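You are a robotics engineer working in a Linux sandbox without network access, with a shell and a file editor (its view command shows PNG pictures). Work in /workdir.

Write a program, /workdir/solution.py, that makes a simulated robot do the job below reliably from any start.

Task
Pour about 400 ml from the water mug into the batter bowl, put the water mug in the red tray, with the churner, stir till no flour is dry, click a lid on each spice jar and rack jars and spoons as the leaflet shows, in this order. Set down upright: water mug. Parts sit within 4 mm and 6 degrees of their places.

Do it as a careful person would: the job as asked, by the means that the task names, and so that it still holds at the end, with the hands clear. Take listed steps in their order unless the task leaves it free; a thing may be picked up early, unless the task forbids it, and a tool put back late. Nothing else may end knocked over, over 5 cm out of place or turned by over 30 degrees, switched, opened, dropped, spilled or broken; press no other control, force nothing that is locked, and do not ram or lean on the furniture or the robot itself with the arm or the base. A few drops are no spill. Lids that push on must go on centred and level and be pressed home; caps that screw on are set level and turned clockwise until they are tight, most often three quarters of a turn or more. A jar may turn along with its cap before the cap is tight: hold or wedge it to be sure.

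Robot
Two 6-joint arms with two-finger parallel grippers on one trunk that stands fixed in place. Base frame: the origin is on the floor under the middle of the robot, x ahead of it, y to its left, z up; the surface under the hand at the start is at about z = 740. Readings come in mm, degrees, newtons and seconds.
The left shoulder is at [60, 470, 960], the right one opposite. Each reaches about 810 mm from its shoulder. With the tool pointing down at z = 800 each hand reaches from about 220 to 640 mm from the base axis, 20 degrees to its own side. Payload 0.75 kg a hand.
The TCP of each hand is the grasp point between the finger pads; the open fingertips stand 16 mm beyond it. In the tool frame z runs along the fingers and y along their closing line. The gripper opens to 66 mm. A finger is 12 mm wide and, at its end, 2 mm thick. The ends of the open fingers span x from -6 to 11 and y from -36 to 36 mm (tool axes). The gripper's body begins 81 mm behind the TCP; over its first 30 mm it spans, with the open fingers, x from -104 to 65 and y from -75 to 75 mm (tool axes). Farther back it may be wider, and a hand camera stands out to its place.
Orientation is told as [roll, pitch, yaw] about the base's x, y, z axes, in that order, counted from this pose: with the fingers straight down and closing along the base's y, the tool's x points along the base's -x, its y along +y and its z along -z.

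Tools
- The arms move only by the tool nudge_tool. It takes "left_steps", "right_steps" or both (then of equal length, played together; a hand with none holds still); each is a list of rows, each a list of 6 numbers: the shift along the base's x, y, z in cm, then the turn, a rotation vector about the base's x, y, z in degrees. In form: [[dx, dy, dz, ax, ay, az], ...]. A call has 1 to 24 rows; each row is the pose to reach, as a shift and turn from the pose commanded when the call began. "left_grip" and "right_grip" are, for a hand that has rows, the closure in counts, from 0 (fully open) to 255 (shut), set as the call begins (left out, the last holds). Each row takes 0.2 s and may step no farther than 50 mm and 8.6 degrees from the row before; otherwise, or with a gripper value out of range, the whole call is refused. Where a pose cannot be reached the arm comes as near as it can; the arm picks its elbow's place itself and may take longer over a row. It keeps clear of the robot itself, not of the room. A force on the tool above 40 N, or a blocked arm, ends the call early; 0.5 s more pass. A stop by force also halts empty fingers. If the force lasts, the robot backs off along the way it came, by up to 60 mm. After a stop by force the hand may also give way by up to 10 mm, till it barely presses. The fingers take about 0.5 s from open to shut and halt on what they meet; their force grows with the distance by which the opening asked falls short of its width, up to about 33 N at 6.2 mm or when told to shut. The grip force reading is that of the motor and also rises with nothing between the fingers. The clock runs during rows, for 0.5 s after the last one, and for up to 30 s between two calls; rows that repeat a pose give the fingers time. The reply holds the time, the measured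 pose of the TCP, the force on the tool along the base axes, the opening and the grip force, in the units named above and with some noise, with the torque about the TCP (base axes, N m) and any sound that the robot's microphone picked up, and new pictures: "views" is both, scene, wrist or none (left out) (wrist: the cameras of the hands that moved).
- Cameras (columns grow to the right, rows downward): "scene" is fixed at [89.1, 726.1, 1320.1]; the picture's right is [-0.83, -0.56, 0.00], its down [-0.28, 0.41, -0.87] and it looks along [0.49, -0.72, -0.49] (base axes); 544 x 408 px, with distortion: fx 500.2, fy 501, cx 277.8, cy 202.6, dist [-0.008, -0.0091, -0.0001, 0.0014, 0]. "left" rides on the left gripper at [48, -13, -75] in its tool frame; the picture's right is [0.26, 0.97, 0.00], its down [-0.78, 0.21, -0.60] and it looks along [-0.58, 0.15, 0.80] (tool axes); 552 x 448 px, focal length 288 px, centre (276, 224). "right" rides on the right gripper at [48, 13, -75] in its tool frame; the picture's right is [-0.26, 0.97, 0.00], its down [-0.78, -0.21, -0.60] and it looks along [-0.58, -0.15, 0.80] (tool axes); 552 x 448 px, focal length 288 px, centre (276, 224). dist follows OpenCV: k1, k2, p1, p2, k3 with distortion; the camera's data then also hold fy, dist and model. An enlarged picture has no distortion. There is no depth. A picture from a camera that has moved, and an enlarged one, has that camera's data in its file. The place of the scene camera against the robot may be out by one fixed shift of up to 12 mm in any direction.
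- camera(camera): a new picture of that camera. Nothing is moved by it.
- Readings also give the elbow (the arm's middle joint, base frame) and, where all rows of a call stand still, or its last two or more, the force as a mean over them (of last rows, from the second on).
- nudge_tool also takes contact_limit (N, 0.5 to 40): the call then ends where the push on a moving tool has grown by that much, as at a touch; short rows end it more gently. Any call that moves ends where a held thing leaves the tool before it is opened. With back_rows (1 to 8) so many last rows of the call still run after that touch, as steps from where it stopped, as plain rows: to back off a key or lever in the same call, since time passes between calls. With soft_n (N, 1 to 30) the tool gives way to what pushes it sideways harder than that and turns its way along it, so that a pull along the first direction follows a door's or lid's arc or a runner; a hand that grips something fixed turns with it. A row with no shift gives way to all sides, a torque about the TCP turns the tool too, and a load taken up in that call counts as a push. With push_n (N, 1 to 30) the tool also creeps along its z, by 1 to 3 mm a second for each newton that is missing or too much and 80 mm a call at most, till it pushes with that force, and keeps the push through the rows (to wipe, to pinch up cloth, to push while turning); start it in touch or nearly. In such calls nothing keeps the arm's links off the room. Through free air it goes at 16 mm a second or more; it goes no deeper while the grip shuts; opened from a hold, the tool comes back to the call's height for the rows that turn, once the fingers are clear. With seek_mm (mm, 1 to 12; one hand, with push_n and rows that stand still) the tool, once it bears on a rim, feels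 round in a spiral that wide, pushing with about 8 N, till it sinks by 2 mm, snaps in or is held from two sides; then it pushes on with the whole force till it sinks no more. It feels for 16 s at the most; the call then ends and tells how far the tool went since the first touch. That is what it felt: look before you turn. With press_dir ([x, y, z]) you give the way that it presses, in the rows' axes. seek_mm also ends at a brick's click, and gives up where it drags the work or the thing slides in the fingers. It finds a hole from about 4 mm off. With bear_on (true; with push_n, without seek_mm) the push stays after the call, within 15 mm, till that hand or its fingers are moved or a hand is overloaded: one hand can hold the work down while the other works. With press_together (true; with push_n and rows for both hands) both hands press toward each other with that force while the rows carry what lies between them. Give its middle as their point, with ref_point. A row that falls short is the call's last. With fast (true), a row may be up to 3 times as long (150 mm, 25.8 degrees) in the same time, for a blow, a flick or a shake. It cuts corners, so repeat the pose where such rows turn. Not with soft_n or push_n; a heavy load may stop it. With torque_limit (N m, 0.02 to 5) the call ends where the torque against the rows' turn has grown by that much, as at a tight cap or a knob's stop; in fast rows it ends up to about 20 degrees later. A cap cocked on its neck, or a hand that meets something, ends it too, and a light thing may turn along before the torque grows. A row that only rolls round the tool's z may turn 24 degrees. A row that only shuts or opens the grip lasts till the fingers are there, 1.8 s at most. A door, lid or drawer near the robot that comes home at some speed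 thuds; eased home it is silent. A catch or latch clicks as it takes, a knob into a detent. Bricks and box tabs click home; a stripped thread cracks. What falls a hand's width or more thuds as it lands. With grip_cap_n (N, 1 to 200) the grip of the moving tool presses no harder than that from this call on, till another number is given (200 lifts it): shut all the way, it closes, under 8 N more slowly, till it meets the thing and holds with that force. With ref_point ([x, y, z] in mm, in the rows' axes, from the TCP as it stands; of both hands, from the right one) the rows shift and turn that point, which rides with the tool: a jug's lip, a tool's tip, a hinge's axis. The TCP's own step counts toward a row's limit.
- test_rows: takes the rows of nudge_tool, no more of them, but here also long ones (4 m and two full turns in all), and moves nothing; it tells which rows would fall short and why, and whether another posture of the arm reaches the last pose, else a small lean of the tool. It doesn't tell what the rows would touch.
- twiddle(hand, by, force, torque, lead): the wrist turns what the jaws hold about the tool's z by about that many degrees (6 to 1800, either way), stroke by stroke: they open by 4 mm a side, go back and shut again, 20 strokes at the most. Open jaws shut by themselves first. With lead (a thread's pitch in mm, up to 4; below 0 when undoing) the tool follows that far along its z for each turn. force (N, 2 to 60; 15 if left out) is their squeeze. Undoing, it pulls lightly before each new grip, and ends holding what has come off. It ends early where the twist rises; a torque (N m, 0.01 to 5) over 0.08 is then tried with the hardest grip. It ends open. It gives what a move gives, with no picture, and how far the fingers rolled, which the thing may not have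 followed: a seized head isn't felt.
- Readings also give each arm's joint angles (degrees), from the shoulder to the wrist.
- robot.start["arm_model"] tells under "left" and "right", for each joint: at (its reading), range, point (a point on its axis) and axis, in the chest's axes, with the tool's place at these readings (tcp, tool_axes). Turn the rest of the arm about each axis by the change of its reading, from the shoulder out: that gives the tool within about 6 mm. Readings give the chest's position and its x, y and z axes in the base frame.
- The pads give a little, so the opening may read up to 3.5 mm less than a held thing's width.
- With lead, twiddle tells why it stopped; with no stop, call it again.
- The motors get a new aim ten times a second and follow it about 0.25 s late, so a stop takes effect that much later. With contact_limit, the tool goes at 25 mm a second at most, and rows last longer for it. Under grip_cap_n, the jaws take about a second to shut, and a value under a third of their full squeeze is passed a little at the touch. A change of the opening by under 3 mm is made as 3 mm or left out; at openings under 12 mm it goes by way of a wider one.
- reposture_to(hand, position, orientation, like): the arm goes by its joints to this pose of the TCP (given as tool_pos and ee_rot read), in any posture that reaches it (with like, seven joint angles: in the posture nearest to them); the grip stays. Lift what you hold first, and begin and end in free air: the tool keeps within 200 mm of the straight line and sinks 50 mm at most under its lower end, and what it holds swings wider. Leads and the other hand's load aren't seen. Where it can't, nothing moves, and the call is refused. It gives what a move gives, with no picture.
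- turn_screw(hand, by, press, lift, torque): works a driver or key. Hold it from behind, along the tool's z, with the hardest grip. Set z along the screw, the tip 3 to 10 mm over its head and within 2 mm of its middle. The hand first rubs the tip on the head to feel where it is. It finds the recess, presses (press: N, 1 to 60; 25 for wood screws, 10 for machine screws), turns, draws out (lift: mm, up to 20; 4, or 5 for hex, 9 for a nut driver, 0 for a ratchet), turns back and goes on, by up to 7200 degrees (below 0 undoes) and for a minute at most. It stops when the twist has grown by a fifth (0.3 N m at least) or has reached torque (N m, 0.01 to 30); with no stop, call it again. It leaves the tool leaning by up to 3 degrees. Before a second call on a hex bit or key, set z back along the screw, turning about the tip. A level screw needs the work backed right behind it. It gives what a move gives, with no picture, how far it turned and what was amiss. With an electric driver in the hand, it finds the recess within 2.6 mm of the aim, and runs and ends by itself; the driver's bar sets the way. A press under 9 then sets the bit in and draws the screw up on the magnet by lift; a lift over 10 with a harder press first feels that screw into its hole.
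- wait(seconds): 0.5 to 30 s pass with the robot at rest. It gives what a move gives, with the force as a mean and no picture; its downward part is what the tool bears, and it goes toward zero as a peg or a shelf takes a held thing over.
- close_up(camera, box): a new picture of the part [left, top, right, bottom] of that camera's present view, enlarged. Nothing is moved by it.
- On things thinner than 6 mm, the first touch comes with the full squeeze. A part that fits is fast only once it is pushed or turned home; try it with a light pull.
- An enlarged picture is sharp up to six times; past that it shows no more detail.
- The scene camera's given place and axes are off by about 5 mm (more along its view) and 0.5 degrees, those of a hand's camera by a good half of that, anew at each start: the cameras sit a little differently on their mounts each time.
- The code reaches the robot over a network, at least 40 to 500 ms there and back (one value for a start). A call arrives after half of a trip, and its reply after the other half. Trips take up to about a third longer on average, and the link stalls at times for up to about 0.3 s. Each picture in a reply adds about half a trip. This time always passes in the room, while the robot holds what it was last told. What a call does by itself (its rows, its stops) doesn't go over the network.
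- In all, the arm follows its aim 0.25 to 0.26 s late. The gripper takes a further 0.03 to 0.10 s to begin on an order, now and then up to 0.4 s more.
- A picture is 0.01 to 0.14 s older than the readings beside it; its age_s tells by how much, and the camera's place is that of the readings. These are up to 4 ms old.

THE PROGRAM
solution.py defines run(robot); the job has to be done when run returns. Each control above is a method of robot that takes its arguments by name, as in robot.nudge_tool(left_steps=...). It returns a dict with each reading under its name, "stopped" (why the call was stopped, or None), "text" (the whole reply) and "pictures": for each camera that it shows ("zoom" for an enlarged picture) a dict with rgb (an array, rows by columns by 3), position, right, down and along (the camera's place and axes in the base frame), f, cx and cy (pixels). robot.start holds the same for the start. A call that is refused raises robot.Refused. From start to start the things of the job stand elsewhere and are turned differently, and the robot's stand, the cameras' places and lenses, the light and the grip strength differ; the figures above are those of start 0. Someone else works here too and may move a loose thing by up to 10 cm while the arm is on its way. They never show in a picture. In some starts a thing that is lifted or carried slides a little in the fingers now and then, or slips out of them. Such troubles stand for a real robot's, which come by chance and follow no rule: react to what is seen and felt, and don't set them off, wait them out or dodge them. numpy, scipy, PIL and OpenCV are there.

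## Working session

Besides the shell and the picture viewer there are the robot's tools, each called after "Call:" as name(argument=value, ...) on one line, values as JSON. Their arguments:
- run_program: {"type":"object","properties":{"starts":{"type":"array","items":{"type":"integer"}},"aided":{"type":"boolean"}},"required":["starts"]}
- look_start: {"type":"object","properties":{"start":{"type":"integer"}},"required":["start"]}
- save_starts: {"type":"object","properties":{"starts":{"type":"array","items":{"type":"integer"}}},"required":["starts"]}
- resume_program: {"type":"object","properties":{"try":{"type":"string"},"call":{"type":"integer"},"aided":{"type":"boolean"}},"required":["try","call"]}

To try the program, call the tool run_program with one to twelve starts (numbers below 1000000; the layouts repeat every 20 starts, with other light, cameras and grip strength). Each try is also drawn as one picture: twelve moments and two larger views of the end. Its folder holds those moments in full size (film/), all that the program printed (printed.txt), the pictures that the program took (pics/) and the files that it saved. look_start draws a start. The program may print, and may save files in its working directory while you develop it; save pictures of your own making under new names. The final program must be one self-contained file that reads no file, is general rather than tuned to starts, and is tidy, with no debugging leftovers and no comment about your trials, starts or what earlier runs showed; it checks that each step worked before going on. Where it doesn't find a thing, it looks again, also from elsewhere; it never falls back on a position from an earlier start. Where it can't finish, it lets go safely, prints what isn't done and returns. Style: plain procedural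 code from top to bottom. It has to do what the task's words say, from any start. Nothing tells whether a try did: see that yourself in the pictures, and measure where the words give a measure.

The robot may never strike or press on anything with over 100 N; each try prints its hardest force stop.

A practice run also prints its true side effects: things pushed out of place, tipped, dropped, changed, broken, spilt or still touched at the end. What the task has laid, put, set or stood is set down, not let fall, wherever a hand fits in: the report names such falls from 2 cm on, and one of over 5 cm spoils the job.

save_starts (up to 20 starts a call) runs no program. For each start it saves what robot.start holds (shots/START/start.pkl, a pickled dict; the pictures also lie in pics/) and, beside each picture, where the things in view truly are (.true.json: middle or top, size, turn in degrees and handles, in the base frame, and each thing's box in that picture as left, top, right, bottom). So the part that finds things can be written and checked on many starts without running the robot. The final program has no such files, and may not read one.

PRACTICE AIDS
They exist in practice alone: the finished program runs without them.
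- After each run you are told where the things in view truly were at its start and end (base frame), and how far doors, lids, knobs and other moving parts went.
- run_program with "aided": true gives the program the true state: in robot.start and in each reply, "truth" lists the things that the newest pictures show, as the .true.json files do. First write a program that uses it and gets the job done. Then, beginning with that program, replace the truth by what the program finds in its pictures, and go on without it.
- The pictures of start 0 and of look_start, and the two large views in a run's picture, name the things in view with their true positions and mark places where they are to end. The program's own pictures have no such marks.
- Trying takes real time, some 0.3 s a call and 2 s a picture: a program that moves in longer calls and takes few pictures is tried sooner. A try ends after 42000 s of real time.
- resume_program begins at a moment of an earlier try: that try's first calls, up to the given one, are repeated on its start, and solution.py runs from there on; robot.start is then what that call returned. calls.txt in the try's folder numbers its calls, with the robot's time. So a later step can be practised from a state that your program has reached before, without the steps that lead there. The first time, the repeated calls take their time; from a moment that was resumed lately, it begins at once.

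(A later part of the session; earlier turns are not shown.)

```bash
cd /workdir; cat parts/e_plan.py parts/f_hands.py
```

```text
# ------------------------------------------------------------- keeping clear

# Boxes round the rail, the bracket, the camera and the wrist: x from, x to, half width, z from, z to.
HAND_BOXES = ((-36, 36, 75, -111, -81), (-104, -36, 32, -125, -81), (38, 65, 26, -88, -62), (-40, 40, 42, -215, -111))
HAND_POINTS = np.array([(x, y, z) for x0, x1, half, z0, z1 in HAND_BOXES
                        for x in np.linspace(x0, x1, 4) for y in np.linspace(-half, half, 2 + half // 12)
                        for z in np.linspace(z0, z1, 2 + (z1 - z0) // 40)])
FINGER_POINTS = np.array([FINGER[k:k + 4] + t * (FINGER[k + 4:k + 8] - FINGER[k:k + 4])
                          for k in (0, 4) for t in np.linspace(0, 1, 6)]).reshape(-1, 3)
STAND_FRONT = 190.0


def arm_points(hand, path, gap):
    """Points on the hand and forearm, and points on the fingers, all along a path."""
    local = np.concatenate([(FINGER_POINTS + [0, gap / 2, 0]) * [1, side, 1] for side in (-1, 1)])
    body, fingers = [], []
    for q in path:
        point, axes = tool_pose(hand, q)
        body += [point + HAND_POINTS @ axes.T, np.linspace(*links(hand, q)[:2], 8) - 45 * UP]
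        fingers.append(point + local @ axes.T)
    return np.concatenate(body), np.concatenate(fingers)


def clearance(points, things):
    """The least distance of points from these things, the leaflet behind the rack and the robot's stand."""
    least = np.maximum(points[:, 0] - STAND_FRONT + 30, points[:, 2] - TABLE - 130).min()
    if state.leaflet:
        x, y, z = to_local(state.leaflet, points).T
        least = min(least, np.max([(LEAFLET_LEAN * z - x - 4) * 0.92, abs(y) - LEAFLET_HALF - 3, z - LEAFLET_HEIGHT], axis=0).min())
    points = points[points[:, 2] < TABLE + MUG_HEIGHT + 40]
    for thing in things if len(points) else ():
        x, y, z = to_local(thing, points).T
        for x0, x1, y0, y1, margin, top in BULK[thing.kind]:
            across, above = box_distance(x, y, x0, x1, y0, y1) - margin, z - top
            least = min(least, np.where((across > 0) & (above > 0), np.hypot(across, above), np.maximum(across, above)).min())
    return least


def path_clearance(hand, path):
    """The least distance of an arm and its load from anything, the table included."""
    arm = state.arms[hand]
    points = list(arm_points(hand, path, arm.gap))
    if arm.load:
        load = to_world(arm.grasp, bulk_points(arm.load))
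        points += [point + load @ axes.T for point, axes in (tool_pose(hand, q) for q in path)]
    points = np.concatenate(points)
    return min(clearance(points, known_things()), points[:, 2].min() - TABLE)


def raised(hand, q, height):
    """The same hand pose lifted to a height, and drawn in as far as that takes."""
    point, axes = tool_pose(hand, q)
    if height <= point[2] - TABLE:
        return q
    for back in range(0, 200, 15):
        lifted = joints_for(hand, at(point, height) - back * direction(azimuth_to(hand, point)), axes)
        if within_limits(lifted):
            return lifted
    return q


def forward(axes):
    """The heading at right angles to the closing line, away from the hand's camera."""
    return heading(np.cross(axes[:, 1], UP))


def squared(hand, point, axes):
    """Tool axes turned about the vertical to face away from the shoulder."""
    return rot_z(azimuth_to(hand, point) - forward(axes)) @ axes


def travel(hand, goal):
    """Go to a joint pose by the lowest way that keeps clear. The mug goes slowly and stays upright."""
    arm = state.arms[hand]
    other = OTHER[hand]
    if SIDE[other] * tool_pose(other)[0][1] > -380 and state.arms[other].load is not the('mug'):
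        park(other)
    if arm.adrift:
        fix_aim(hand, *arm.aim)
    with_mug = arm.load is the('mug')
    need = 30 if with_mug else 22
    need_at_ends = min(need, path_clearance(hand, [arm.q, goal]) - 2)
    far = with_mug or apart(tool_pose(hand)[0], tool_pose(hand, goal)[0]) > 120

    def room(*corners):
        return path_clearance(hand, np.concatenate([np.linspace(a, b, 2 + int(abs(a - b).max() / 4))
                                                    for a, b in zip(corners, corners[1:])]))

    ways = []
    for height in (0, 130, 165, 200, 240, 275, 310)[far:]:
        tops = [raised(hand, q, height) for q in (arm.q, goal)]
        if with_mug:
            tops[1:1] = [joints_for(hand, point, squared(hand, point, axes))
                         for point, axes in (tool_pose(hand, q) for q in tops)]
        at_ends = min(room(arm.q, tops[0]), room(tops[-1], goal)) - need_at_ends
        ways.append((min(at_ends + 2, room(*tops) - (need if height else need_at_ends)), tops + [goal]))
        if ways[-1][0] > 0:
            break
    for corner in max(ways, key=lambda way: way[0])[1]:
        if abs(corner - arm.q).max() > 0.7:
            swing(hand, corner, 0.45 if with_mug else 1.0)


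def park(hand):
    """Go up and aside, clear of the table's things and of the other arm."""
    swing(hand, raised(hand, state.arms[hand].q, 260))
    swing(hand, joints_for(hand, SHOULDER[hand] + [280, -SIDE[hand] * 30, 90], tool_axes(0)))


def strain(q):
    """How awkward a posture is for fine work."""
    if not within_limits(q) or abs(q[3]) > 80:
        return np.inf
    return (q[3] / 45) ** 2 + (q[5] / 120) ** 2 + max(0, 48 - q[2]) / 7 + max(0, q[1] - 60) / 4 + max(0, 12 - abs(q[4])) / 3


# ----------------------------------------------------------------- looking

SURVEY = {  # reach, azimuth, height, tilt, roll
    'right': [(350, 25, 310, 20, 90), (330, 35, 230, -25, 60), (380, 20, 270, -25, 30), (410, 40, 230, -15, 15),
              (400, 35, 340, 5, 0), (330, 5, 320, -25, 0), (440, -5, 260, -5, -15), (270, 45, 250, 30, -45),
              (390, 45, 340, 10, -105), (480, 25, 250, 35, -135)],
    'left': [(510, -55, 360, 10, -150), (450, -50, 240, 10, -135), (370, -35, 260, 30, -135), (490, -65, 270, 35, -105),
             (420, -50, 300, -15, -30), (460, -15, 330, 25, 0), (270, -15, 300, 10, 30), (430, -35, 250, -25, 60),
             (450, -15, 240, 40, 105), (500, 0, 300, 30, 150)],
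}
WANTED_SHARE = {'rack': 0.55, 'churner': 0.6, 'bowl': 0.85, 'tray': 0.75}


def take_view(hand):
    """A picture from a hand at rest."""
    return make_view(hand, command(hand, [state.arms[hand].aim_q], views='wrist')['pictures'][hand])


def enlarge(view, point, radius):
    """An enlarged picture of the part of a view round a point."""
    half = radius * view.f / ((point - view.place) @ view.axes[:, 2])
    box = np.clip(project(view, point) + [[-half], [half]], 0, view.free.shape[::-1])
    try:
        reply = state.robot.close_up(camera=view.hand, box=[int(side) for side in box.ravel()])
    except state.robot.Refused:
        return view
    return make_view(view.hand, reply['pictures']['zoom'])


def survey_views(swerve):
    """Pictures of the whole table from the empty hands, with all poses swung aside by an angle."""
    views = []
    for hand in SIDE:
        park(hand)
    for hand, poses in SURVEY.items():
        if not state.arms[hand].load:
            set_gap(hand, FULL_GAP)
            for reach, azimuth, height, tilt, roll in poses:
                point = at(SHOULDER[hand] + reach * direction(azimuth + swerve), height)
                swing(hand, joints_for(hand, point, tool_axes(azimuth + swerve, tilt, roll)))
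                views.append(take_view(hand))
            park(hand)
    return views


def survey():
    """Calibrate the arms and find everything, with more pictures as long as something is missing."""
    views = []
    for swerve in (0, -12, 10):
        views += survey_views(swerve)
        calibrate(views)
        if state.leaflet and len(known_things()) == len(state.things):
            break
    for thing in known_things():
        thing.home = Record(origin=thing.origin, axes=thing.axes)


def eye_pose(hand, target, distance, azimuth, tilt, roll=0):
    """Joint readings that put a point into the free middle of the hand's picture."""
    axes = tool_axes(azimuth, tilt, roll)
    return joints_for(hand, target - axes @ [48 - 0.31 * distance, 0, 0.95 * distance - 75], axes)


def views_round(place):
    """Three pictures of the table round a place, from the nearer empty hand."""
    hand = min(SIDE, key=lambda hand: apart(SHOULDER[hand], place) + 999 * bool(state.arms[hand].load))
    if not state.arms[hand].load:
        set_gap(hand, FULL_GAP)
    views = []
    for roll in (-65, 0, 65):
        poses = [eye_pose(hand, at(place, 30), 350, azimuth_to(hand, place), tilt, roll) for tilt in range(-15, 60, 12)]
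        for q in [q for q in poses if strain(q) < 4 and path_clearance(hand, [q]) > 30][:1]:
            travel(hand, q)
            views.append(take_view(hand))
    return views


def move_contents(support, before):
    """What stands in the rack or the tray has gone along with it."""
    for thing in known_things():
        if thing.support is support:
            thing.origin, thing.axes = to_world(support, to_local(before, thing.origin)), support.axes @ before.axes.T @ thing.axes
            loosen(thing, 3, 3)


def find_in(views):
    before = [posed(thing, thing.origin, thing.axes) for thing in state.things]
    found = place_things(views) if views else []
    for thing in found:
        loosen(thing, 20, 20)
        move_contents(thing, before[thing.number])
    for shift in (8, 2) if found else ():
        for view in views:
            view.sightings = [fit for thing in found for fit in sightings_of(thing, [view], shift)]
        absorb(views)
    for thing in found:
        if not thing.home or (thing.kind == 'rack' and apart(thing.origin, thing.home.origin) > 50):
            thing.home = Record(origin=thing.origin, axes=thing.axes)


def find_lost():
    """Look for what is lost: first where it last was, then all over the table. The rest is 'missing'."""
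    for thing in state.things:
        if thing.status == 'lost' and thing.home:
            find_in(views_round(thing.origin))
    for swerve in (5, -8):
        if any(thing.status == 'lost' for thing in state.things):
            find_in(survey_views(swerve))
    for thing in state.things:
        if thing.status == 'lost':
            thing.status = 'missing'


def measure(view, target):
    """Refine a thing's place by a view. False if it does not show about where it was thought to be."""
    view.sightings = []
    if target.kind == 'bowl':
        clarity, place = match_rim([enlarge(view, at(target.origin, BOWL_HEIGHT), 115)], target.origin, 18, 1)
        if clarity < 2.5:
            return False
        target.origin = place
    else:
        fit = sight(view, target, (8, 8, 1, 0, 0, 5), (20, 10, 5, 3))
        if not convincing(fit):
            return False
        jump = apart(fit.origin, target.origin)
        target.origin, target.axes = at(fit.origin, target.origin[2] - TABLE), fit.axes
        loosen(target, max(0.7, jump), 0.3 if jump < 2 else 3)
        view.sightings = [fit]
    for thing in known_things(target):
        if not thing.support:
            view.sightings += [fit for fit in sightings_of(thing, [view], 3) if apart(fit.origin, thing.origin) < 2.5]
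    absorb([view])
    return True


def vantages(hand, target, point, axes):
    """Joint poses near a working pose from which a thing shows well, the best first."""
    arm = state.arms[hand]
    view = blank_view(hand, arm.q, arm.lens)
    tilt = np.degrees(np.arccos(-axes[2, 2]))
    edges = to_world(target, np.concatenate([piece[1] for piece in outline(target, 300 * UP)]))
    choices = []
    for steeper in (0,) if tilt < 15 else np.arange(0, tilt + 1, 14):
        turned = turn(steeper * unit(np.cross(UP, axes[:, 2]))) @ axes
        for x, y, z in product((0, -22, -50, 30), (0, -60, 60, -120, 120), (-85, -110, -145, -190, -250)):
            eye = point + turned @ [x, y, z]
            view.q = joints_for(hand, eye, turned)
            if strain(view.q) < 7:
                view.place, view.axes = camera_pose(view)
                share = min(in_sight(view, target, edges).mean() / WANTED_SHARE.get(target.kind, 0.95), 1)
                slant = max(0, 0.8 - unit(view.place - edges.mean(0))[2])
                choices.append((length(eye - point) / 120 + abs(y) / 100 + steeper / 50 + 6 * slant - 5 * share, view.q))
    tried = []
    for _, q in sorted(choices, key=lambda choice: choice[0]):
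        eye = tool_pose(hand, q)[0]
        if all(length(eye - other) > 50 for other in tried) and path_clearance(hand, [q]) > 14:
            tried.append(eye)
            yield q


def lose(thing):
    thing.status = 'lost'
    raise Trouble('the %s is not where it was' % thing.name)


def measure_from(hand, target, poses):
    """Measure a thing from the first of these joint poses, and from the next if it does not show."""
    was = target.origin
    for q in islice(poses, 2):
        travel(hand, q)
        if measure(take_view(hand), target):
            break
    else:
        lose(target)
    if apart(was, target.origin) > 15:
        raise Trouble('the %s has moved' % target.name)


def inspect(hand, target, point, axes):
    """Measure a thing from near a working pose."""
    measure_from(hand, target, vantages(hand, target, point, axes))


def watch(hand, target):
    """Measure a thing from afar, out of the other hand's way."""
    def easiest(swerve):
        poses = [(distance / 150 + tilt / 15, eye_pose(hand, at(target.origin, 70), distance,
                                                       azimuth_to(hand, target.origin) + swerve, tilt))
                 for distance, tilt in product((380, 440, 500, 560), range(12, 50, 6))]
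        return min(poses, key=lambda pose: pose[0] + strain(pose[1]) + 99 * (path_clearance(hand, [pose[1]]) < 30))[1]

    measure_from(hand, target, map(easiest, (0, 18)))

# ---------------------------------------------------------------- handling
# A hold is how the tool takes a thing, in the thing's frame. A site is where a thing stands or is
# to stand; its yaw is None where any will do. A stance is a hand with a hold at a site.

HOVER = 85.0
LIFT = 35.0
ROUND = ('lid', 'capped')
EASY_COST, RESTAGE_COST = 7.0, 4.0


def make_hold(pad, axes, depth, opening, gaps, cost, **more):
    """The pads meet at `pad`, `depth` beyond the TCP; `gaps` is the range of the opening when they hold.

    The squeeze drives a tapering thing along its x by `creep`.
    """
    return Record(**{'point': np.array(pad) - depth * axes[:, 2], 'axes': axes, 'away': -HOVER * axes[:, 2],
                     'opening': opening, 'gaps': gaps, 'cost': cost, 'creep': 0, **more})


def round_holds(kind):
    for tilt in (0, 10, 20, 28, 35, 42, 49, 56):
        lowest = 8 * np.cos(np.radians(tilt)) + 6 * np.sin(np.radians(tilt)) + 2.5
        pad, depth = (lowest, 8) if kind == 'lid' else (CAPPED_HEIGHT - 7, 6)
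        yield make_hold(pad * UP, tool_axes(0, tilt), depth, 57, (44, 50), tilt / (9 if kind == 'lid' else 13))


def spoon_holds():
    """At the root of the handle, with the fingers level: leaning sideways would roll the spoon."""
    for (facing, pad, creep), lean in product(((180, (16, 0, 21), -1.4), (0, (22, 0, 22.5), -0.6)), (0, 10, 20, 30, 40, -15)):
        yield make_hold(pad, tool_axes(facing, lean), 6, 32, (9, 26), (lean / 16) ** 2, creep=creep)


def rack_holds():
    """At the wall between the first two holes of the front row, with the fingertips just clear of their floors."""
    for lean, sideways in product((10, 20, 30, 40), (0, 8)):
        axes = turn([0, sideways, 0]) @ tool_axes(90, lean)
        yield make_hold((-23, -28, RACK_FLOOR + 2.5 + abs(axes[2]) @ [6, 16, 7]), axes, 9, 31, (14, 25), lean / 15 + sideways / 5)


def mug_holds():
    """One finger inside the rim and one outside, opposite the lip that pours and well aside of the handle."""
    for side, tilt, aside in product((1, -1), (14, 20, 26, 31, 36, 42, 50), (*range(-115, -24, 10), *range(25, 116, 10))):
        lip = rot_z(aside + 180)
        yield make_hold(lip @ [-38, 0, MUG_HEIGHT - 6.5], lip @ tool_axes(90 * side, tilt), 0, 30, (1.2, 11), (tilt / 18) ** 2,
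                        away=55 * UP, lip=lip, side=side)


HOLDS = {
    'lid': list(round_holds('lid')), 'capped': list(round_holds('capped')),
    'spoon': list(spoon_holds()), 'mug': list(mug_holds()), 'rack': list(rack_holds()),
    'churner': [make_hold((-66, 0, 13.5), tool_axes(180, tilt), 6, 40, (11, 18), abs(tilt) / 8) for tilt in (0, -12, 12, 24)],
}


def make_site(origin, yaw=None, support=None):
    return Record(origin=origin, yaw=yaw, support=support)


def site_of(thing):
    return make_site(thing.origin, None if thing.kind in ROUND else yaw_of(thing), thing.support)


def work_pose(stance, origin=None, yaw=None):
    spin = rot_z(stance.yaw if yaw is None else yaw)
    return (stance.site.origin if origin is None else origin) + spin @ stance.hold.point, spin @ stance.hold.axes


def room_for(stance, thing):
    """The clearance on the way in and out of a stance; none if the arm cannot go that way."""
    point, axes = work_pose(stance)
    there = posed(thing, stance.site.origin, rot_z(stance.yaw))
    shifts = [t * there.axes @ stance.hold.away for t in (1, 0.6, 0.3, 0.12, 0)] + [t * LIFT * UP for t in (0.4, 1)]
    path = [joints_for(stance.hand, point + shift, axes) for shift in shifts]
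    bends = np.array(path)[:, 4] * np.sign(path[0][4])
    if max(map(strain, path)) == np.inf or bends.min() < 4 or abs(np.diff(path, axis=0)).max() > 50:
        return 0
    body, fingers = arm_points(stance.hand, path, stance.hold.opening)
    if thing.kind in ('mug', 'spoon') and stance.site.origin is not thing.origin:
        fingers = np.r_[fingers, to_world(there, bulk_points(thing)) + 4 * UP]
    if fingers[:, 2].min() < TABLE + 1:
        return 0
    return min(clearance(body, known_things(thing) + [there]), body[:, 2].min() - TABLE - 3,
               clearance(fingers, known_things(thing, stance.site.support)))


def best_stance(hand, thing, hold, site, bound=np.inf):
    """The easiest way for a hand to bring a hold to a site, if one costs less than the bound."""
    yaws = [site.yaw]
    if site.yaw is None:
        swerves = np.arange(-135, 136, 15) if hold.axes[2, 2] < -0.999 else np.arange(-64, 65, 8)
        yaws = azimuth_to(hand, site.origin) - forward(hold.axes) + swerves
    stances = [Record(hand=hand, hold=hold, site=site, yaw=yaw) for yaw in yaws]
    for stance in stances:
        stance.cost = strain(joints_for(hand, *work_pose(stance)))
    best = None
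    for stance in sorted(stances, key=lambda stance: stance.cost):
        room = room_for(stance, thing) if stance.cost < bound else 0
        stance.cost += max(0, 12 - room) ** 2 / 16
        if room > 1.5 and stance.cost < bound:
            best, bound = stance, stance.cost
    return best


def stances_at(thing, site, holds):
    """All hands and holds that work at a site, the easiest first."""
    stances = [best_stance(hand, thing, hold, site) for hand in SIDE for hold in holds
               if apart(SHOULDER[hand], site.origin) < 800]
    return sorted(filter(None, stances), key=lambda stance: stance.cost + stance.hold.cost)


def best_move(thing, stances, site):
    """Of these stances, the one whose hold serves best at another site too: cost and both stances."""
    best = (np.inf, None, None)
    for stance in stances:
        cost = stance.cost + stance.hold.cost
        other = cost < best[0] and best_stance(stance.hand, thing, stance.hold, site, best[0] - cost)
        if other:
            best = (cost + other.cost, stance, other)
    return best


def free_sites(thing, hands):
    """Bare places for a thing that these hands reach with ease, those near it first."""
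    spots = table_grid(25).reshape(-1, 3)
    spots = spots[(spots[:, 0] > STAND_FRONT + 80) & (spots[:, 0] < 640) & (abs(spots[:, 1] + 90) < 520)]
    room = np.min([side_distance(other, spots) - 45 * (other.kind == 'rack') for other in known_things(thing)], axis=0)
    room -= length(bulk_points(thing)[:, :2]).max()
    cost = length(spots - thing.origin) / 150 + np.maximum(0, 45 - room) / 12 + 99 * (room < 14)
    for hand in hands:
        reach = length((spots - SHOULDER[hand])[:, :2])
        cost += np.maximum(0, reach - 530) / 25 + np.maximum(0, 400 - reach) / 50
    chosen = []
    for number in np.argsort(cost)[:min(np.sum(cost < 99), 120)]:
        if len(chosen) < 10 and all(apart(spots[number], spot) > 40 for spot in chosen):
            chosen.append(spots[number])
    turns = (180, 135, -135, 90, -90) if thing.kind == 'spoon' else (None,)
    return [make_site(spot, angle and azimuth_to(hands[-1], spot) + angle) for spot in chosen for angle in turns]


def plan_route(thing, goal, restage_cost):
    """The first move of the easiest route to a goal, which may lead by way of a free site."""
    holds = HOLDS[thing.kind]
    picks = stances_at(thing, site_of(thing), holds)
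    best = best_move(thing, picks, goal)
    if picks and best[0] > (EASY_COST if apart(thing.origin, goal.origin) > 20 else 3 * EASY_COST):
        puts = stances_at(thing, goal, holds)
        for site in free_sites(thing, [picks[0].hand, puts[0].hand]) if puts else ():
            cost, pick, put = best_move(thing, picks[:10], site)
            if cost + restage_cost < best[0]:
                cost += restage_cost + best_move(thing, puts[:8], site)[0]
                best = min(best, (cost, pick, put), key=lambda move: move[0])
    return best[1:]


def held_pose(hand):
    point, axes = tool_pose(hand)
    grasp = state.arms[hand].grasp
    return point + axes @ grasp.origin, axes @ grasp.axes


def carry_pose(hand, origin, axes):
    """The tool pose that gives the load this pose."""
    grasp = state.arms[hand].grasp
    return origin - axes @ grasp.axes.T @ grasp.origin, axes @ grasp.axes.T


def note_grasp(hand, origin, axes):
    """Keep a pose as the load's, in the tool's frame."""
    point, tool = tool_pose(hand)
    state.arms[hand].grasp = Record(origin=(origin - point) @ tool, axes=tool.T @ axes)


def holding(hand):
    arm = state.arms[hand]
    return arm.pick.hold.gaps[0] < arm.gap < arm.pick.hold.gaps[1]


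def check_load(hand, spread=None):
    """Make sure that the load is still there. Given a spread, measure how a lid sits in the fingers, if its top shows."""
    arm = state.arms[hand]
    if not holding(hand):
        raise Trouble('the %s is not in the fingers' % arm.load.name)
    eye = to_local(arm.grasp, arm.mount[0])
    if spread and unit(eye - BULK[arm.load.kind][0][5] * UP)[2] > 0.21:
        view = take_view(hand)
        view.free = view.past_fingers
        fit = sight(view, posed(arm.load, *held_pose(hand)), spread, (20, 10, 5, 3), arm.pick.hold.point)
        if fit and fit.match > 0.6:
            note_grasp(hand, fit.origin, fit.axes)


def grip(thing, stance):
    """Look at a thing, go to it and shut the fingers on it."""
    hand, hold, arm = stance.hand, stance.hold, state.arms[stance.hand]

    def pose(share):
        yaw = stance.yaw if thing.kind in ROUND else yaw_of(thing)
        point, axes = work_pose(stance, thing.origin, yaw)
        return point + share * rot_z(yaw) @ hold.away, axes

    set_gap(hand, hold.opening)
    inspect(hand, thing, *pose(0))
    travel(hand, joints_for(hand, *pose(1)))
    slide(hand, *pose(0.4))
    view = take_view(hand)
    fit = sight(view, thing, (4, 4, 1, 0, 0, 3), (12, 6, 3))
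    if fit and fit.shown > 0.4 and fit.match < 0.35:
        lose(thing)
    if thing.kind in ROUND and unit(view.place - at(thing.origin, BULK[thing.kind][0][5]))[2] > 0.7:
        measure(view, thing)
    slide(hand, *pose(0), speed=0.6)
    settle(hand, *pose(0), 1.0, 1.3)
    set_gap(hand, 0)
    arm.pick = stance
    if not holding(hand):
        set_gap(hand, hold.opening)
        slide(hand, *pose(1))
        lose(thing)
    if thing.kind in ROUND:
        thing.axes = rot_z(stance.yaw)
    stance.site, stance.yaw = site_of(thing), yaw_of(thing)
    arm.load, thing.status = thing, 'held'
    point, axes = tool_pose(hand)
    off_centre = (point + 6 * axes[:, 2] - pose(0)[0] - 6 * pose(0)[1][:, 2]) @ axes[:, 1]
    pushed = 0 if thing.kind in ('mug', 'rack') else off_centre * axes[:, 1]
    note_grasp(hand, to_world(thing, (hold.creep, 0, 0)) + pushed, thing.axes)


def pick_up(thing, stance):
    hand = stance.hand
    grip(thing, stance)
    point, axes = tool_pose(hand)
    slide(hand, point + LIFT * UP, axes, 0.5)
    check_load(hand, (4, 4, 0.5, 0, 0, 0) if thing.kind in ROUND else None)


def fetch(thing, goal):
    """Take a thing so that it can go to a goal, setting it down on the way if need be. Gives the stance there."""
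    for restage_cost in (RESTAGE_COST, 3 * RESTAGE_COST, np.inf):
        pick, put = plan_route(thing, goal, restage_cost)
        if not pick:
            raise Trouble('no hand can bring the %s to its place' % thing.name)
        pick_up(thing, pick)
        if put.site is goal:
            return put
        set_down(put)


def hover(stance, origin, height):
    """Bring the load over a place."""
    hand, axes = stance.hand, rot_z(stance.yaw)
    travel(hand, joints_for(hand, *carry_pose(hand, origin + max(height, LIFT) * UP, axes)))
    check_load(hand)
    slide(hand, *carry_pose(hand, origin + height * UP, axes), speed=0.6)


def centre(stance, origin, across):
    hand = stance.hand
    settle(hand, *carry_pose(hand, origin, rot_z(stance.yaw)), across, 2.0, state.arms[hand].grasp.origin)


def lower(stance, origin, top, bottom):
    """Step the load down between two heights over a place till something bears it. Gives its height then."""
    hand, since = stance.hand, state.arms[stance.hand].q
    sticking = 2.5 + (apart(origin, SHOULDER[hand]) / 380) ** 2
    for height in np.linspace(top, bottom, 1 + int(np.ceil((top - bottom) / 3.5))):
        step_to(hand, *carry_pose(hand, origin + height * UP, rot_z(stance.yaw)), True, since)
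        reached = held_pose(hand)[0][2] - origin[2]
        if reached > height + sticking:
            break
    return reached


def let_go(stance, opening=None):
    """Open the fingers and back away. The load stays at the height of the stance's site."""
    hand, arm = stance.hand, state.arms[stance.hand]
    thing, (origin, axes) = arm.load, held_pose(hand)
    thing.origin, thing.axes = at(origin, stance.site.origin[2] - TABLE), rot_z(heading(axes[:, 0]))
    thing.support, thing.status, arm.load = stance.site.support, 'known', None
    loosen(thing, 3, 5)
    if thing.kind == 'mug':
        set_gap(hand, arm.gap + 6)
    set_gap(hand, opening or stance.hold.opening)
    point, axes = tool_pose(hand)
    slide(hand, point + 0.8 * rot_z(stance.yaw) @ stance.hold.away, axes, 0.7)


def set_down(stance):
    """Stand the load on the table, the tray or the floor of a slot."""
    origin = aim = stance.site.origin
    hover(stance, origin, 16)
    for _ in range(3):
        centre(stance, aim + 14 * UP, 1.0)
        height = lower(stance, aim, 9, -0.5)
        miss = (held_pose(stance.hand)[0] - origin) * [1, 1, 0]
        if height < 6 and length(miss) < (1.8 if stance.site.support and state.arms[stance.hand].load.kind == 'spoon' else 4):
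            break
        aim = aim - 0.6 * miss
    let_go(stance)


def insert(stance, origin, mouth):
    """Lower the load to its seat through a mouth this high over it, feeling round if it lands on the edge."""
    hover(stance, origin, mouth + 7)
    rings = [(0, 0)] + [(1.8, angle) for angle in range(0, 360, 90)] + [(3.5, angle) for angle in range(45, 405, 60)]
    for radius, angle in rings:
        aim = origin + radius * direction(stance.yaw + angle)
        centre(stance, aim + (mouth + 5) * UP, 0.7)
        if lower(stance, aim, mouth + 1, mouth - 9) < mouth - 3.5:
            return lower(stance, aim, max(mouth - 12, -2), -2)
    raise Trouble('the %s does not go in' % state.arms[stance.hand].load.name)


def put_aside(hand):
    """Set the load down where it was taken, or else on a free site."""
    arm = state.arms[hand]
    thing, source = arm.load, arm.pick.site
    taken = source.support or clearance(source.origin + bulk_points(thing) @ rot_z(arm.pick.yaw).T, known_things()) < -4
    stances = (best_stance(hand, thing, arm.pick.hold, site) for site in (free_sites(thing, [hand]) if taken else ()))
    set_down(next(filter(None, stances), arm.pick))
```

```bash
cd /workdir; cat parts/g_batter.py parts/h_spices.py parts/i_run.py
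```

```text
# ---------------------------------------------------------------- the batter

POUR, POUR_SHORT = 400.0, 35.0  # ml: what is asked, and how much less will still do
MUG_DEPTHS = np.arange(2.5, MUG_HEIGHT)
MUG_BORE = np.maximum(36.6 + 0.0165 * MUG_DEPTHS, 41.5 - 0.36 * (MUG_HEIGHT - MUG_DEPTHS))
FLOW_HEAD = 3.0  # how far the water stands over the lip when it has all but stopped running
PINCH_GIVE = 2.5  # how much farther the mug tips than the fingers
STIR_RADIUS = 56.0
BATTER_LEVEL, BATTER_RADIUS = 42.0, 66.0


def water_up_to(level):
    return np.pi * np.sum(MUG_BORE ** 2 * np.clip(level - MUG_DEPTHS + 0.5, 0, 1)) / 1000


def water_kept(tilt):
    """How much stays in the mug at a tilt."""
    c, s = np.cos(np.radians(tilt)), np.sin(np.radians(tilt))
    surface = np.max(MUG_DEPTHS * c - MUG_BORE * s) + FLOW_HEAD
    half_angle = np.arccos(np.clip((MUG_DEPTHS * c - surface) / s / MUG_BORE, -1, 1))
    return np.sum(MUG_BORE ** 2 * (half_angle - np.sin(2 * half_angle) / 2)) / 1000


def tilt_keeping(water):
    tilts = np.arange(88, 4.9, -0.5)
    return np.interp(water, [water_kept(tilt) for tilt in tilts], tilts, left=96)


def water_line(view, mug):
    """The height of the sharpest edge on the mug's far inner wall, and how sharp it is."""
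    levels = np.arange(4, 120, 0.5)
    outs = np.array([direction(heading(mug.origin - view.place) + angle) for angle in range(-70, 71, 4)])
    wall = mug.origin + np.interp(levels, MUG_DEPTHS, MUG_BORE)[:, None, None] * outs + levels[:, None, None] * UP
    pixels = project(view, wall)
    inward = unit(pixels - project(view, wall + UP))
    logs = np.log(view.rgb + 4)
    steps = [sample(logs, pixels + k * inward) for k in (-6, -2, 2, 6)]
    edge = steps[2] - steps[1] - (steps[1] - steps[0] + steps[3] - steps[2]) / 2
    sharpness = length(np.mean(np.clip(edge, -0.15, 0.15) * shows(view, wall)[..., None], axis=1))
    return levels[sharpness.argmax()], sharpness.max()


def water_in_mug():
    """Measure the water in the standing mug, from more sides till two looks agree."""
    mug, levels = the('mug'), []
    hand = nearer_hand(mug.origin)
    set_gap(hand, FULL_GAP)
    for swerve, tilt in ((0, 5), (30, 6), (-30, 6), (0, 14), (20, 20), (-20, 20), (0, 28)):
        q = eye_pose(hand, mug.origin + 120 * UP, 175, azimuth_to(hand, mug.origin) + swerve, tilt)
        if strain(q) == np.inf or path_clearance(hand, [q]) < 15:
            continue
        travel(hand, q)
        view = take_view(hand)
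        if not measure(view, mug):
            if levels:
                continue
            lose(mug)
        level, _ = water_line(enlarge(view, mug.origin + 100 * UP, 55), mug)
        agreeing = [other for other in levels if abs(other - level) < 4]
        if agreeing:
            return water_up_to(np.mean(agreeing + [level]))
        levels.append(level)
    raise Trouble('the water in the mug could not be measured')


def pour_pose(stance, tilt):
    """The mug's pose while pouring. Its foot stays over the bowl as long as water could run down its wall."""
    outward = azimuth_to(stance.hand, the('bowl').origin)
    middle, way = the('bowl').origin - stance.nearer * direction(outward), outward - 85 * stance.hold.side
    ahead = np.interp(tilt, [0, 25, 35, 45, 55, 65, 80], [-50, 0, 12, 17, 5, -20, -30])
    angle = np.radians(max(tilt, 1))
    height = max(92 + min((ahead + 98) / np.tan(angle), MUG_HEIGHT * np.cos(angle)), 118)
    height += np.interp(tilt, [0, 25, 60, 80], [30, 11, 5, 0])
    frame = rot_z(way) @ rot_y(tilt)
    return at(middle + ahead * direction(way), height) - frame @ [MUG_RIM, 0, MUG_HEIGHT], frame @ stance.hold.lip.T


def pour_strain(stance, last_tilt):
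    """How awkward the pour is with this hold."""
    hand, hold = stance.hand, stance.hold
    poses = [pour_pose(stance, tilt) for tilt in np.linspace(0, last_tilt, 14)]
    path = np.array(joint_path(hand, [(origin + axes @ hold.point, axes @ hold.axes) for origin, axes in poses], np.zeros(6)))
    if not all(map(within_limits, path)) or abs(np.diff(path, axis=0)).max() > 30 or abs(path[:, 3]).max() > 130:
        return np.inf
    points = np.concatenate(arm_points(hand, path, 5) + tuple(origin + bulk_points(the('mug')) @ axes.T for origin, axes in poses))
    if clearance(points, known_things(the('mug'), the('bowl'))) < 10:
        return np.inf
    return max(0, 45 - path[:, 2].min()) / 7 + max(0, 20 - abs(path[:, 4]).min()) / 5


def tip_mug(stance, water, rest):
    """Bring the mug over the bowl, tip it till only the rest of its water is left, and right it again."""
    hand = stance.hand
    first = max(tilt_keeping(water) - 12, 2)
    last = tilt_keeping(rest) - PINCH_GIVE

    def path(tilts):
        return joint_path(hand, [carry_pose(hand, *pour_pose(stance, tilt)) for tilt in tilts], state.arms[hand].q)

    # This far out the shoulder can hold the full mug but not lift it, so it only sinks.
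    start = np.array(path(np.arange(0, first, 2)))
    start[:, 1] = np.minimum.accumulate(start[::-1, 1])[::-1]
    travel(hand, start[0])
    check_load(hand)
    state.pours += 1
    follow(hand, start)
    for tilts in (np.arange(first, last, 1.6), [last] * 5, [last] * 4, np.linspace(last, 0, 24)[1:]):
        follow(hand, path(tilts))
    check_load(hand)


def mug_stance():
    """The hold that serves best to take the mug and to pour. `nearer` is off the bowl's middle."""
    mug, choices = the('mug'), []
    for pick in stances_at(mug, site_of(mug), HOLDS['mug']):
        swerve = abs(wrap(forward(work_pose(pick)[1]) - azimuth_to(pick.hand, mug.origin)))
        if swerve < 30:
            cost = pick.cost + pick.hold.cost + swerve / 10
            for nearer in (0, 12, 24):
                stance = Record(**vars(pick), nearer=nearer)
                choices.append((cost + nearer / 14 + pour_strain(stance, 88), stance))
    cost, stance = min(choices, key=lambda choice: choice[0], default=(np.inf, None))
    if cost == np.inf:
        raise Trouble('no hold of the mug reaches over the bowl')
    return stance


def pour():
    """Pour what is still missing, set the mug down and measure what is left in it."""
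    mug, bowl = the('mug'), the('bowl')
    need(mug, bowl)
    water = water_in_mug()
    state.water = state.water or water
    while state.water - water < POUR - POUR_SHORT and water > 10:
        if state.pours > 1:
            raise Trouble('only %d ml have been poured' % (state.water - water))
        stance = mug_stance()
        pick_up(mug, stance)
        watch(OTHER[stance.hand], bowl)
        tip_mug(stance, water, state.water - POUR)
        put_aside(stance.hand)
        water = water_in_mug()


def in_tray():
    return abs(to_local(the('tray'), the('mug').origin)[:2]).max() < 10


def look_at_tray():
    tray = the('tray')
    hand = nearer_hand(tray.origin)
    inspect(hand, tray, at(tray.origin, 90), tool_axes(azimuth_to(hand, tray.origin), 30))


def mug_to_tray():
    mug, tray = the('mug'), the('tray')
    need(mug, tray)
    if not in_tray():
        look_at_tray()
        put = fetch(mug, make_site(tray.origin + TRAY_FLOOR * UP, None, tray))
        set_down(put)
        inspect(put.hand, mug, *work_pose(put))
        look_at_tray()
    if not in_tray():
        raise Trouble('the mug is off the middle of the tray')


def stir_poses(hand, places):
    """Tool poses that put the upright churner's tip at these places, each as radius, angle and height in the bowl."""
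    bowl = the('bowl').origin
    axes = rot_z(azimuth_to(hand, bowl) + 180) @ rot_y(90)
    return [carry_pose(hand, at(bowl + radius * direction(angle), height) - axes @ [114, 0, SHAFT_HEIGHT], axes)
            for radius, angle, height in places]


def swirl(hand):
    """Stir outward from the middle, so that the head passes through all the floating flour."""
    turns = np.arange(0, 12, 1 / 14)
    radii = np.interp(turns, [0, 0.5, 5, 10, 12], [0, 12, 40, STIR_RADIUS, STIR_RADIUS])
    places = [(0, 0, 80), (0, 0, 50)] + list(zip(radii, 360 * turns, np.interp(radii, [45, 56], [28, 33]))) \
        + [(35, 0, 36), (10, 0, 45), (0, 0, 70)]
    follow(hand, joint_path(hand, stir_poses(hand, places), state.arms[hand].q), in_touch=True)
    follow(hand, joint_path(hand, stir_poses(hand, [(0, 0, 70)] * 8 + [(0, 0, 90), (0, 0, 110)]), state.arms[hand].q))


def dry_flour(hand):
    """The share of the batter's surface that is still white."""
    bowl = the('bowl')
    set_gap(hand, FULL_GAP)
    spots = np.stack(np.meshgrid(*[np.arange(-BATTER_RADIUS, BATTER_RADIUS)] * 2, [BATTER_LEVEL]), -1)[:, :, 0]
    inside, shares = length(spots[..., :2]) < BATTER_RADIUS, []
    for swerve in (-20, 20):
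        poses = [eye_pose(hand, at(bowl.origin, 45), 270, azimuth_to(hand, bowl.origin) + swerve, tilt) for tilt in range(0, 40, 6)]
        travel(hand, min(poses, key=lambda q: strain(q) + abs(q[1] + q[2] + q[4] - 180) / 10))
        view = take_view(hand)
        if not measure(view, bowl):
            lose(bowl)
        view = enlarge(view, at(bowl.origin, BATTER_LEVEL), 85)
        colours = sample(view.colour, project(view, bowl.origin + spots))
        white = (colours[..., 1] > -0.13) & (colours[..., 2] > 0.25) & inside & shows(view, bowl.origin + spots)
        shares.append(cv2.morphologyEx(white.astype(np.uint8), cv2.MORPH_OPEN, np.ones((3, 3))).sum() / inside.sum())
    return min(shares)


def stir():
    churner, bowl = the('churner'), the('bowl')
    need(churner, bowl)
    picks = stances_at(churner, site_of(churner), HOLDS['churner'])
    picks = [pick for pick in picks if apart(SHOULDER[pick.hand], bowl.origin) < 745]
    if not picks:
        raise Trouble('no hand reaches both the churner and the bowl')
    hand = picks[0].hand
    pick_up(churner, picks[0])
    inspect(hand, bowl, at(bowl.origin, 60), tool_axes(azimuth_to(hand, bowl.origin), 42))
    travel(hand, joints_for(hand, *stir_poses(hand, [(0, 0, 110)])[0]))
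    check_load(hand)
    swirl(hand)
    put_aside(hand)
    inspect(hand, churner, *work_pose(picks[0]))
    share = dry_flour(hand)
    if share > 0.01:
        raise Trouble('dry flour still covers %d%% of the batter' % round(100 * share))


# ---------------------------------------------------------------- the spices

LID_SEAT = CAPPED_HEIGHT - LID_HEIGHT
RACK_REACH = 730.0  # the farthest from the shoulder that a jar can be put in a hole with ease
RACK_SHIFT, RACK_TURN = 41.0, 8.0  # the most that the rack may be drawn out of its place
SPOON_FOOT = np.array([-30.0, 0, 0])


def press(hand, forces, snaps):
    """Press down harder and harder till a snap is heard. True if it was."""
    rest = state.arms[hand].aim_q
    for force in forces:
        if state.snaps == snaps:
            bear_down(hand, force, rest)
    bear_down(hand, 0, rest)
    return state.snaps > snaps


def press_lid(jar):
    """Press a lid that rests on its jar home with the tips of the shut fingers. True if it snapped."""
    stances = stances_at(jar, site_of(jar), HOLDS['capped'])
    if not stances:
        raise Trouble('no hand reaches the %s jar' % jar.name)
    hand, (point, axes) = stances[0].hand, work_pose(stances[0])
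    inspect(hand, jar, point, axes)
    tip = np.array([6.0 if axes[2, 2] > -0.999 else 0.0, 0, 16])
    point, snaps = jar.origin + CAPPED_HEIGHT * UP - axes @ tip, state.snaps
    set_gap(hand, 0)
    travel(hand, joints_for(hand, point + 30 * UP, axes))
    slide(hand, point + 6 * UP, axes, 0.6)
    settle(hand, point + 6 * UP, axes, 1.0, 2.0, tip)
    for height in (3, 0, -1.5):
        step_to(hand, point + height * UP, axes, in_touch=True)
    snapped = press(hand, (12, 20, 27, 33), snaps)
    slide(hand, point + 40 * UP, axes)
    return snapped


def choose_lid(goal):
    """The leftmost lid that can be brought to a jar, as the jars are closed from the left."""
    for lid in sorted(things_of('lid'), key=lambda lid: -lid.origin[1]):
        if lid.status == 'known' and plan_route(lid, goal, RESTAGE_COST)[0]:
            return lid
    raise Trouble('no lid can be brought to the jar')


def close_jar(jar):
    need(jar)
    if jar.kind == 'jar':
        goal = make_site(jar.origin + LID_SEAT * UP, None, jar)
        lid = choose_lid(goal)
        put = fetch(lid, goal)
        inspect(put.hand, jar, *work_pose(put))
        check_load(put.hand, (3, 1, 1.5, 0, 2, 0))
        snaps = state.snaps
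        insert(put, jar.origin + LID_SEAT * UP, 10.5)
        jar.snapped = press(put.hand, (7, 13, 18), snaps)
        jar.origin, jar.kind = at(held_pose(put.hand)[0], 0), 'capped'
        let_go(put)
        lid.status = 'used'
        loosen(jar, 3, 5)
    if not jar.snapped:
        jar.snapped = press_lid(jar)
    if not jar.snapped:
        raise Trouble('the lid of the %s jar has not snapped on' % jar.name)


def rack_site(place, yaw=None):
    rack = the('rack')
    return make_site(to_world(rack, np.r_[place, RACK_FLOOR]), yaw, rack)


def farthest_hole(rack):
    return max((to_world(rack, np.r_[hole, 0]) for hole in HOLES.values()), key=lambda hole: apart(hole, SHOULDER['right']))


def pick_cost(spoon, angle):
    """How hard a spoon is to take after a turn about its foot. A handle toward the arm is best."""
    foot = to_world(spoon, SPOON_FOOT)
    site = make_site(foot + rot_z(angle) @ (spoon.origin - foot), yaw_of(spoon) + angle)
    costs = [stance.cost + stance.hold.cost for stance in stances_at(spoon, site, HOLDS['spoon'])]
    return min(costs + [20]) + abs(wrap(site.yaw - 180 - azimuth_to(nearer_hand(foot), foot))) / 90


def push_path(spoon, angle):
    """The joint path on which the tips of the shut fingers turn a spoon about its foot, if there is room for one."""
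    foot = to_world(spoon, SPOON_FOOT)
    hand = nearer_hand(foot)
    angles = np.linspace(-38 * np.sign(angle), angle - 19 * np.sign(angle), 9)
    tips = [at(foot + 66 * direction(yaw_of(spoon) + a), 15) for a in angles]
    tips = [tips[0] + height * UP for height in (50, 30, 12)] + tips + [tips[-1] + height * UP for height in (20, 50)]
    for tilt in range(10, 60, 8):
        axes = tool_axes(azimuth_to(hand, foot), tilt)
        path = [joints_for(hand, tip - 16 * axes[:, 2], axes) for tip in tips]
        if max(map(strain, path)) < 1.5 and clearance(np.concatenate(arm_points(hand, path, 0)), known_things(spoon)) > 5:
            return path


def turn_within_reach(spoon):
    """Push the handle of a far spoon round, where that makes it much easier to take."""
    hand = nearer_hand(spoon.origin)
    for _ in range(0 if spoon.support else 3):
        angles = [angle for angle in (-70, -50, -30, 30, 50, 70) if push_path(spoon, angle)]
        angle = min(angles + [0], key=lambda angle: pick_cost(spoon, angle) + (3 if angle else 0))
        if pick_cost(spoon, 0) > 20 and angles:
            angle = min(angles, key=lambda angle: pick_cost(spoon, angle))
        if not angle:
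            return
        path = push_path(spoon, angle)
        set_gap(hand, FULL_GAP)
        inspect(hand, spoon, *tool_pose(hand, path[7]))
        path = push_path(spoon, angle) or path
        set_gap(hand, 0)
        travel(hand, path[0])
        follow(hand, path[1:])
        spoon.status = 'lost'
        find_lost()
        need(spoon)


def move_away(thing):
    """Put a thing that is in the way on a free site."""
    if thing.kind == 'spoon':
        turn_within_reach(thing)
    picks = stances_at(thing, site_of(thing), HOLDS[thing.kind])
    moves = [best_move(thing, picks[:10], site) for site in free_sites(thing, ['right'])[:15]]
    _, pick, put = min(moves, key=lambda move: move[0], default=(0, None, None))
    if not pick:
        raise Trouble('the %s cannot be moved out of the way' % thing.name)
    pick_up(thing, pick)
    set_down(put)


def draw_rack_near():
    """If a hole is too far off, slide the rack a little toward the right arm, held by the wall between two holes."""
    rack = the('rack')
    need(rack)
    excess = apart(farthest_hole(rack), SHOULDER['right']) - RACK_REACH
    if excess < 8 or apart(rack.origin, rack.home.origin) > RACK_SHIFT - 8:
        return
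    toward = direction(azimuth_to('right', farthest_hole(rack)) + 180)
    shift = rack.origin + excess * toward - rack.home.origin
    origin = rack.home.origin + shift * min(1, RACK_SHIFT / length(shift))
    goals = [posed(rack, origin, rot_z(angle) @ rack.axes) for angle in np.linspace(0, RACK_TURN, 9)]
    goal = min(goals, key=lambda goal: max(apart(farthest_hole(goal), SHOULDER['right']), RACK_REACH + 1))
    for thing in known_things(rack):
        if thing.kind in ('capped', 'spoon') and thing.support is not rack \
                and side_distance(goal, to_world(thing, bulk_points(thing))).min() < 10:
            move_away(thing)
    _, pick, put = best_move(rack, stances_at(rack, site_of(rack), HOLDS['rack']), make_site(goal.origin, yaw_of(goal)))
    if not pick:
        raise Trouble('no hand can take hold of the rack')
    grip(rack, pick)
    try:
        slide(pick.hand, *carry_pose(pick.hand, goal.origin, goal.axes), speed=0.25, in_touch=True)
    except Trouble:
        let_go(put)
        lose(rack)
    let_go(put)
    loosen(rack, 10, 10)
    inspect(pick.hand, rack, *work_pose(put))


def rack_jar(jar):
    rack = the('rack')
    need(jar, rack)
    if jar.kind != 'capped' or not jar.snapped:
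        raise Trouble('the %s jar is not closed' % jar.name)
    if jar.support is rack and apart(jar.origin, rack_site(HOLES[jar.name]).origin) < 5:
        return
    put = fetch(jar, rack_site(HOLES[jar.name]))
    inspect(put.hand, rack, *work_pose(put))
    check_load(put.hand, (3, 1, 1.5, 0, 2, 0))
    put.site = rack_site(HOLES[jar.name])
    height = insert(put, put.site.origin, RACK_TOP - RACK_FLOOR)
    if height > 7:
        raise Trouble('the %s jar sticks in its hole' % jar.name)
    let_go(put, 54)
    inspect(put.hand, jar, *work_pose(put))
    if apart(jar.origin, put.site.origin) > 5:
        raise Trouble('the %s jar does not stand in its hole' % jar.name)


def slot_site(slot):
    return rack_site(slot, yaw_of(the('rack')) - 90)


def lies_in(spoon, slot):
    goal = slot_site(slot)
    return spoon.support is the('rack') and apart(spoon.origin, goal.origin) < 2.6 and abs(wrap(yaw_of(spoon) - goal.yaw)) < 4


def rack_spoon(spoon, slot):
    rack = the('rack')
    need(spoon, rack)
    if lies_in(spoon, slot):
        return
    turn_within_reach(spoon)
    put = fetch(spoon, slot_site(slot))
    inspect(put.hand, rack, *work_pose(put))
    put.site = slot_site(slot)
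    put.yaw = put.site.yaw
    set_down(put)
    inspect(put.hand, spoon, *work_pose(put))
    if not lies_in(spoon, slot):
        raise Trouble('%s is off the middle of its slot' % spoon.name)


# ------------------------------------------------------------------ the job

def need(*things):
    for thing in things:
        if thing.status != 'known':
            raise Trouble('the %s has not been found' % thing.name)


def recover():
    """After trouble: back off, find what is lost and empty the hands."""
    for hand, arm in state.arms.items():
        if arm.load and not holding(hand):
            arm.load.origin = at(held_pose(hand)[0], 0)
            arm.load.status, arm.load = 'lost', None
        point, axes = tool_pose(hand)
        if point[2] < TABLE + (260 if arm.load else 180):
            if not arm.load and arm.gap < 10:
                set_gap(hand, 25)
            swing(hand, raised(hand, arm.q, point[2] - TABLE + 45), 0.5)
        if arm.load and arm.load.kind in ('mug', 'churner'):
            put_aside(hand)
    find_lost()
    for hand, arm in state.arms.items():
        if arm.load:
            put_aside(hand)


def attempt(what, tries, step, *things):
    """Work at a step till it holds. True if it does."""
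    for _ in range(tries):
        try:
            if state.troubled:
                recover()
                state.troubled = False
            step(*things)
            return True
        except Trouble as trouble:
            print('While trying to %s: %s.' % (what, trouble))
            state.troubled = True
    state.undone.append(what)
    return False


def withdraw():
    for hand in SIDE:
        park(hand)


def run(robot):
    state.leaflet, state.water, state.pours, state.troubled, state.undone = None, None, 0, False, []
    start_arms(robot)
    list_things()
    if attempt('find the things', 2, survey):
        attempt('pour the water', 5, pour)
        if state.pours:
            attempt('put the mug in the tray', 4, mug_to_tray)
        attempt('stir the batter', 5, stir)
        jars = [the(name) for name in SPICES]
        for jar in sorted(jars, key=lambda jar: -jar.origin[1]):
            attempt('close the %s jar' % jar.name, 5, close_jar, jar)
        attempt('draw the rack near', 4, draw_rack_near)
        for jar in jars:
            attempt('rack the %s jar' % jar.name, 5, rack_jar, jar)
        for spoon, slot in zip(sorted(things_of('spoon'), key=lambda spoon: spoon.origin[0]), SLOTS):
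            attempt('rack %s' % spoon.name, 6, rack_spoon, spoon, slot)
    attempt('take the hands away', 3, withdraw)
    print('Not done: %s.' % '; '.join(state.undone) if state.undone else 'All done.')
```

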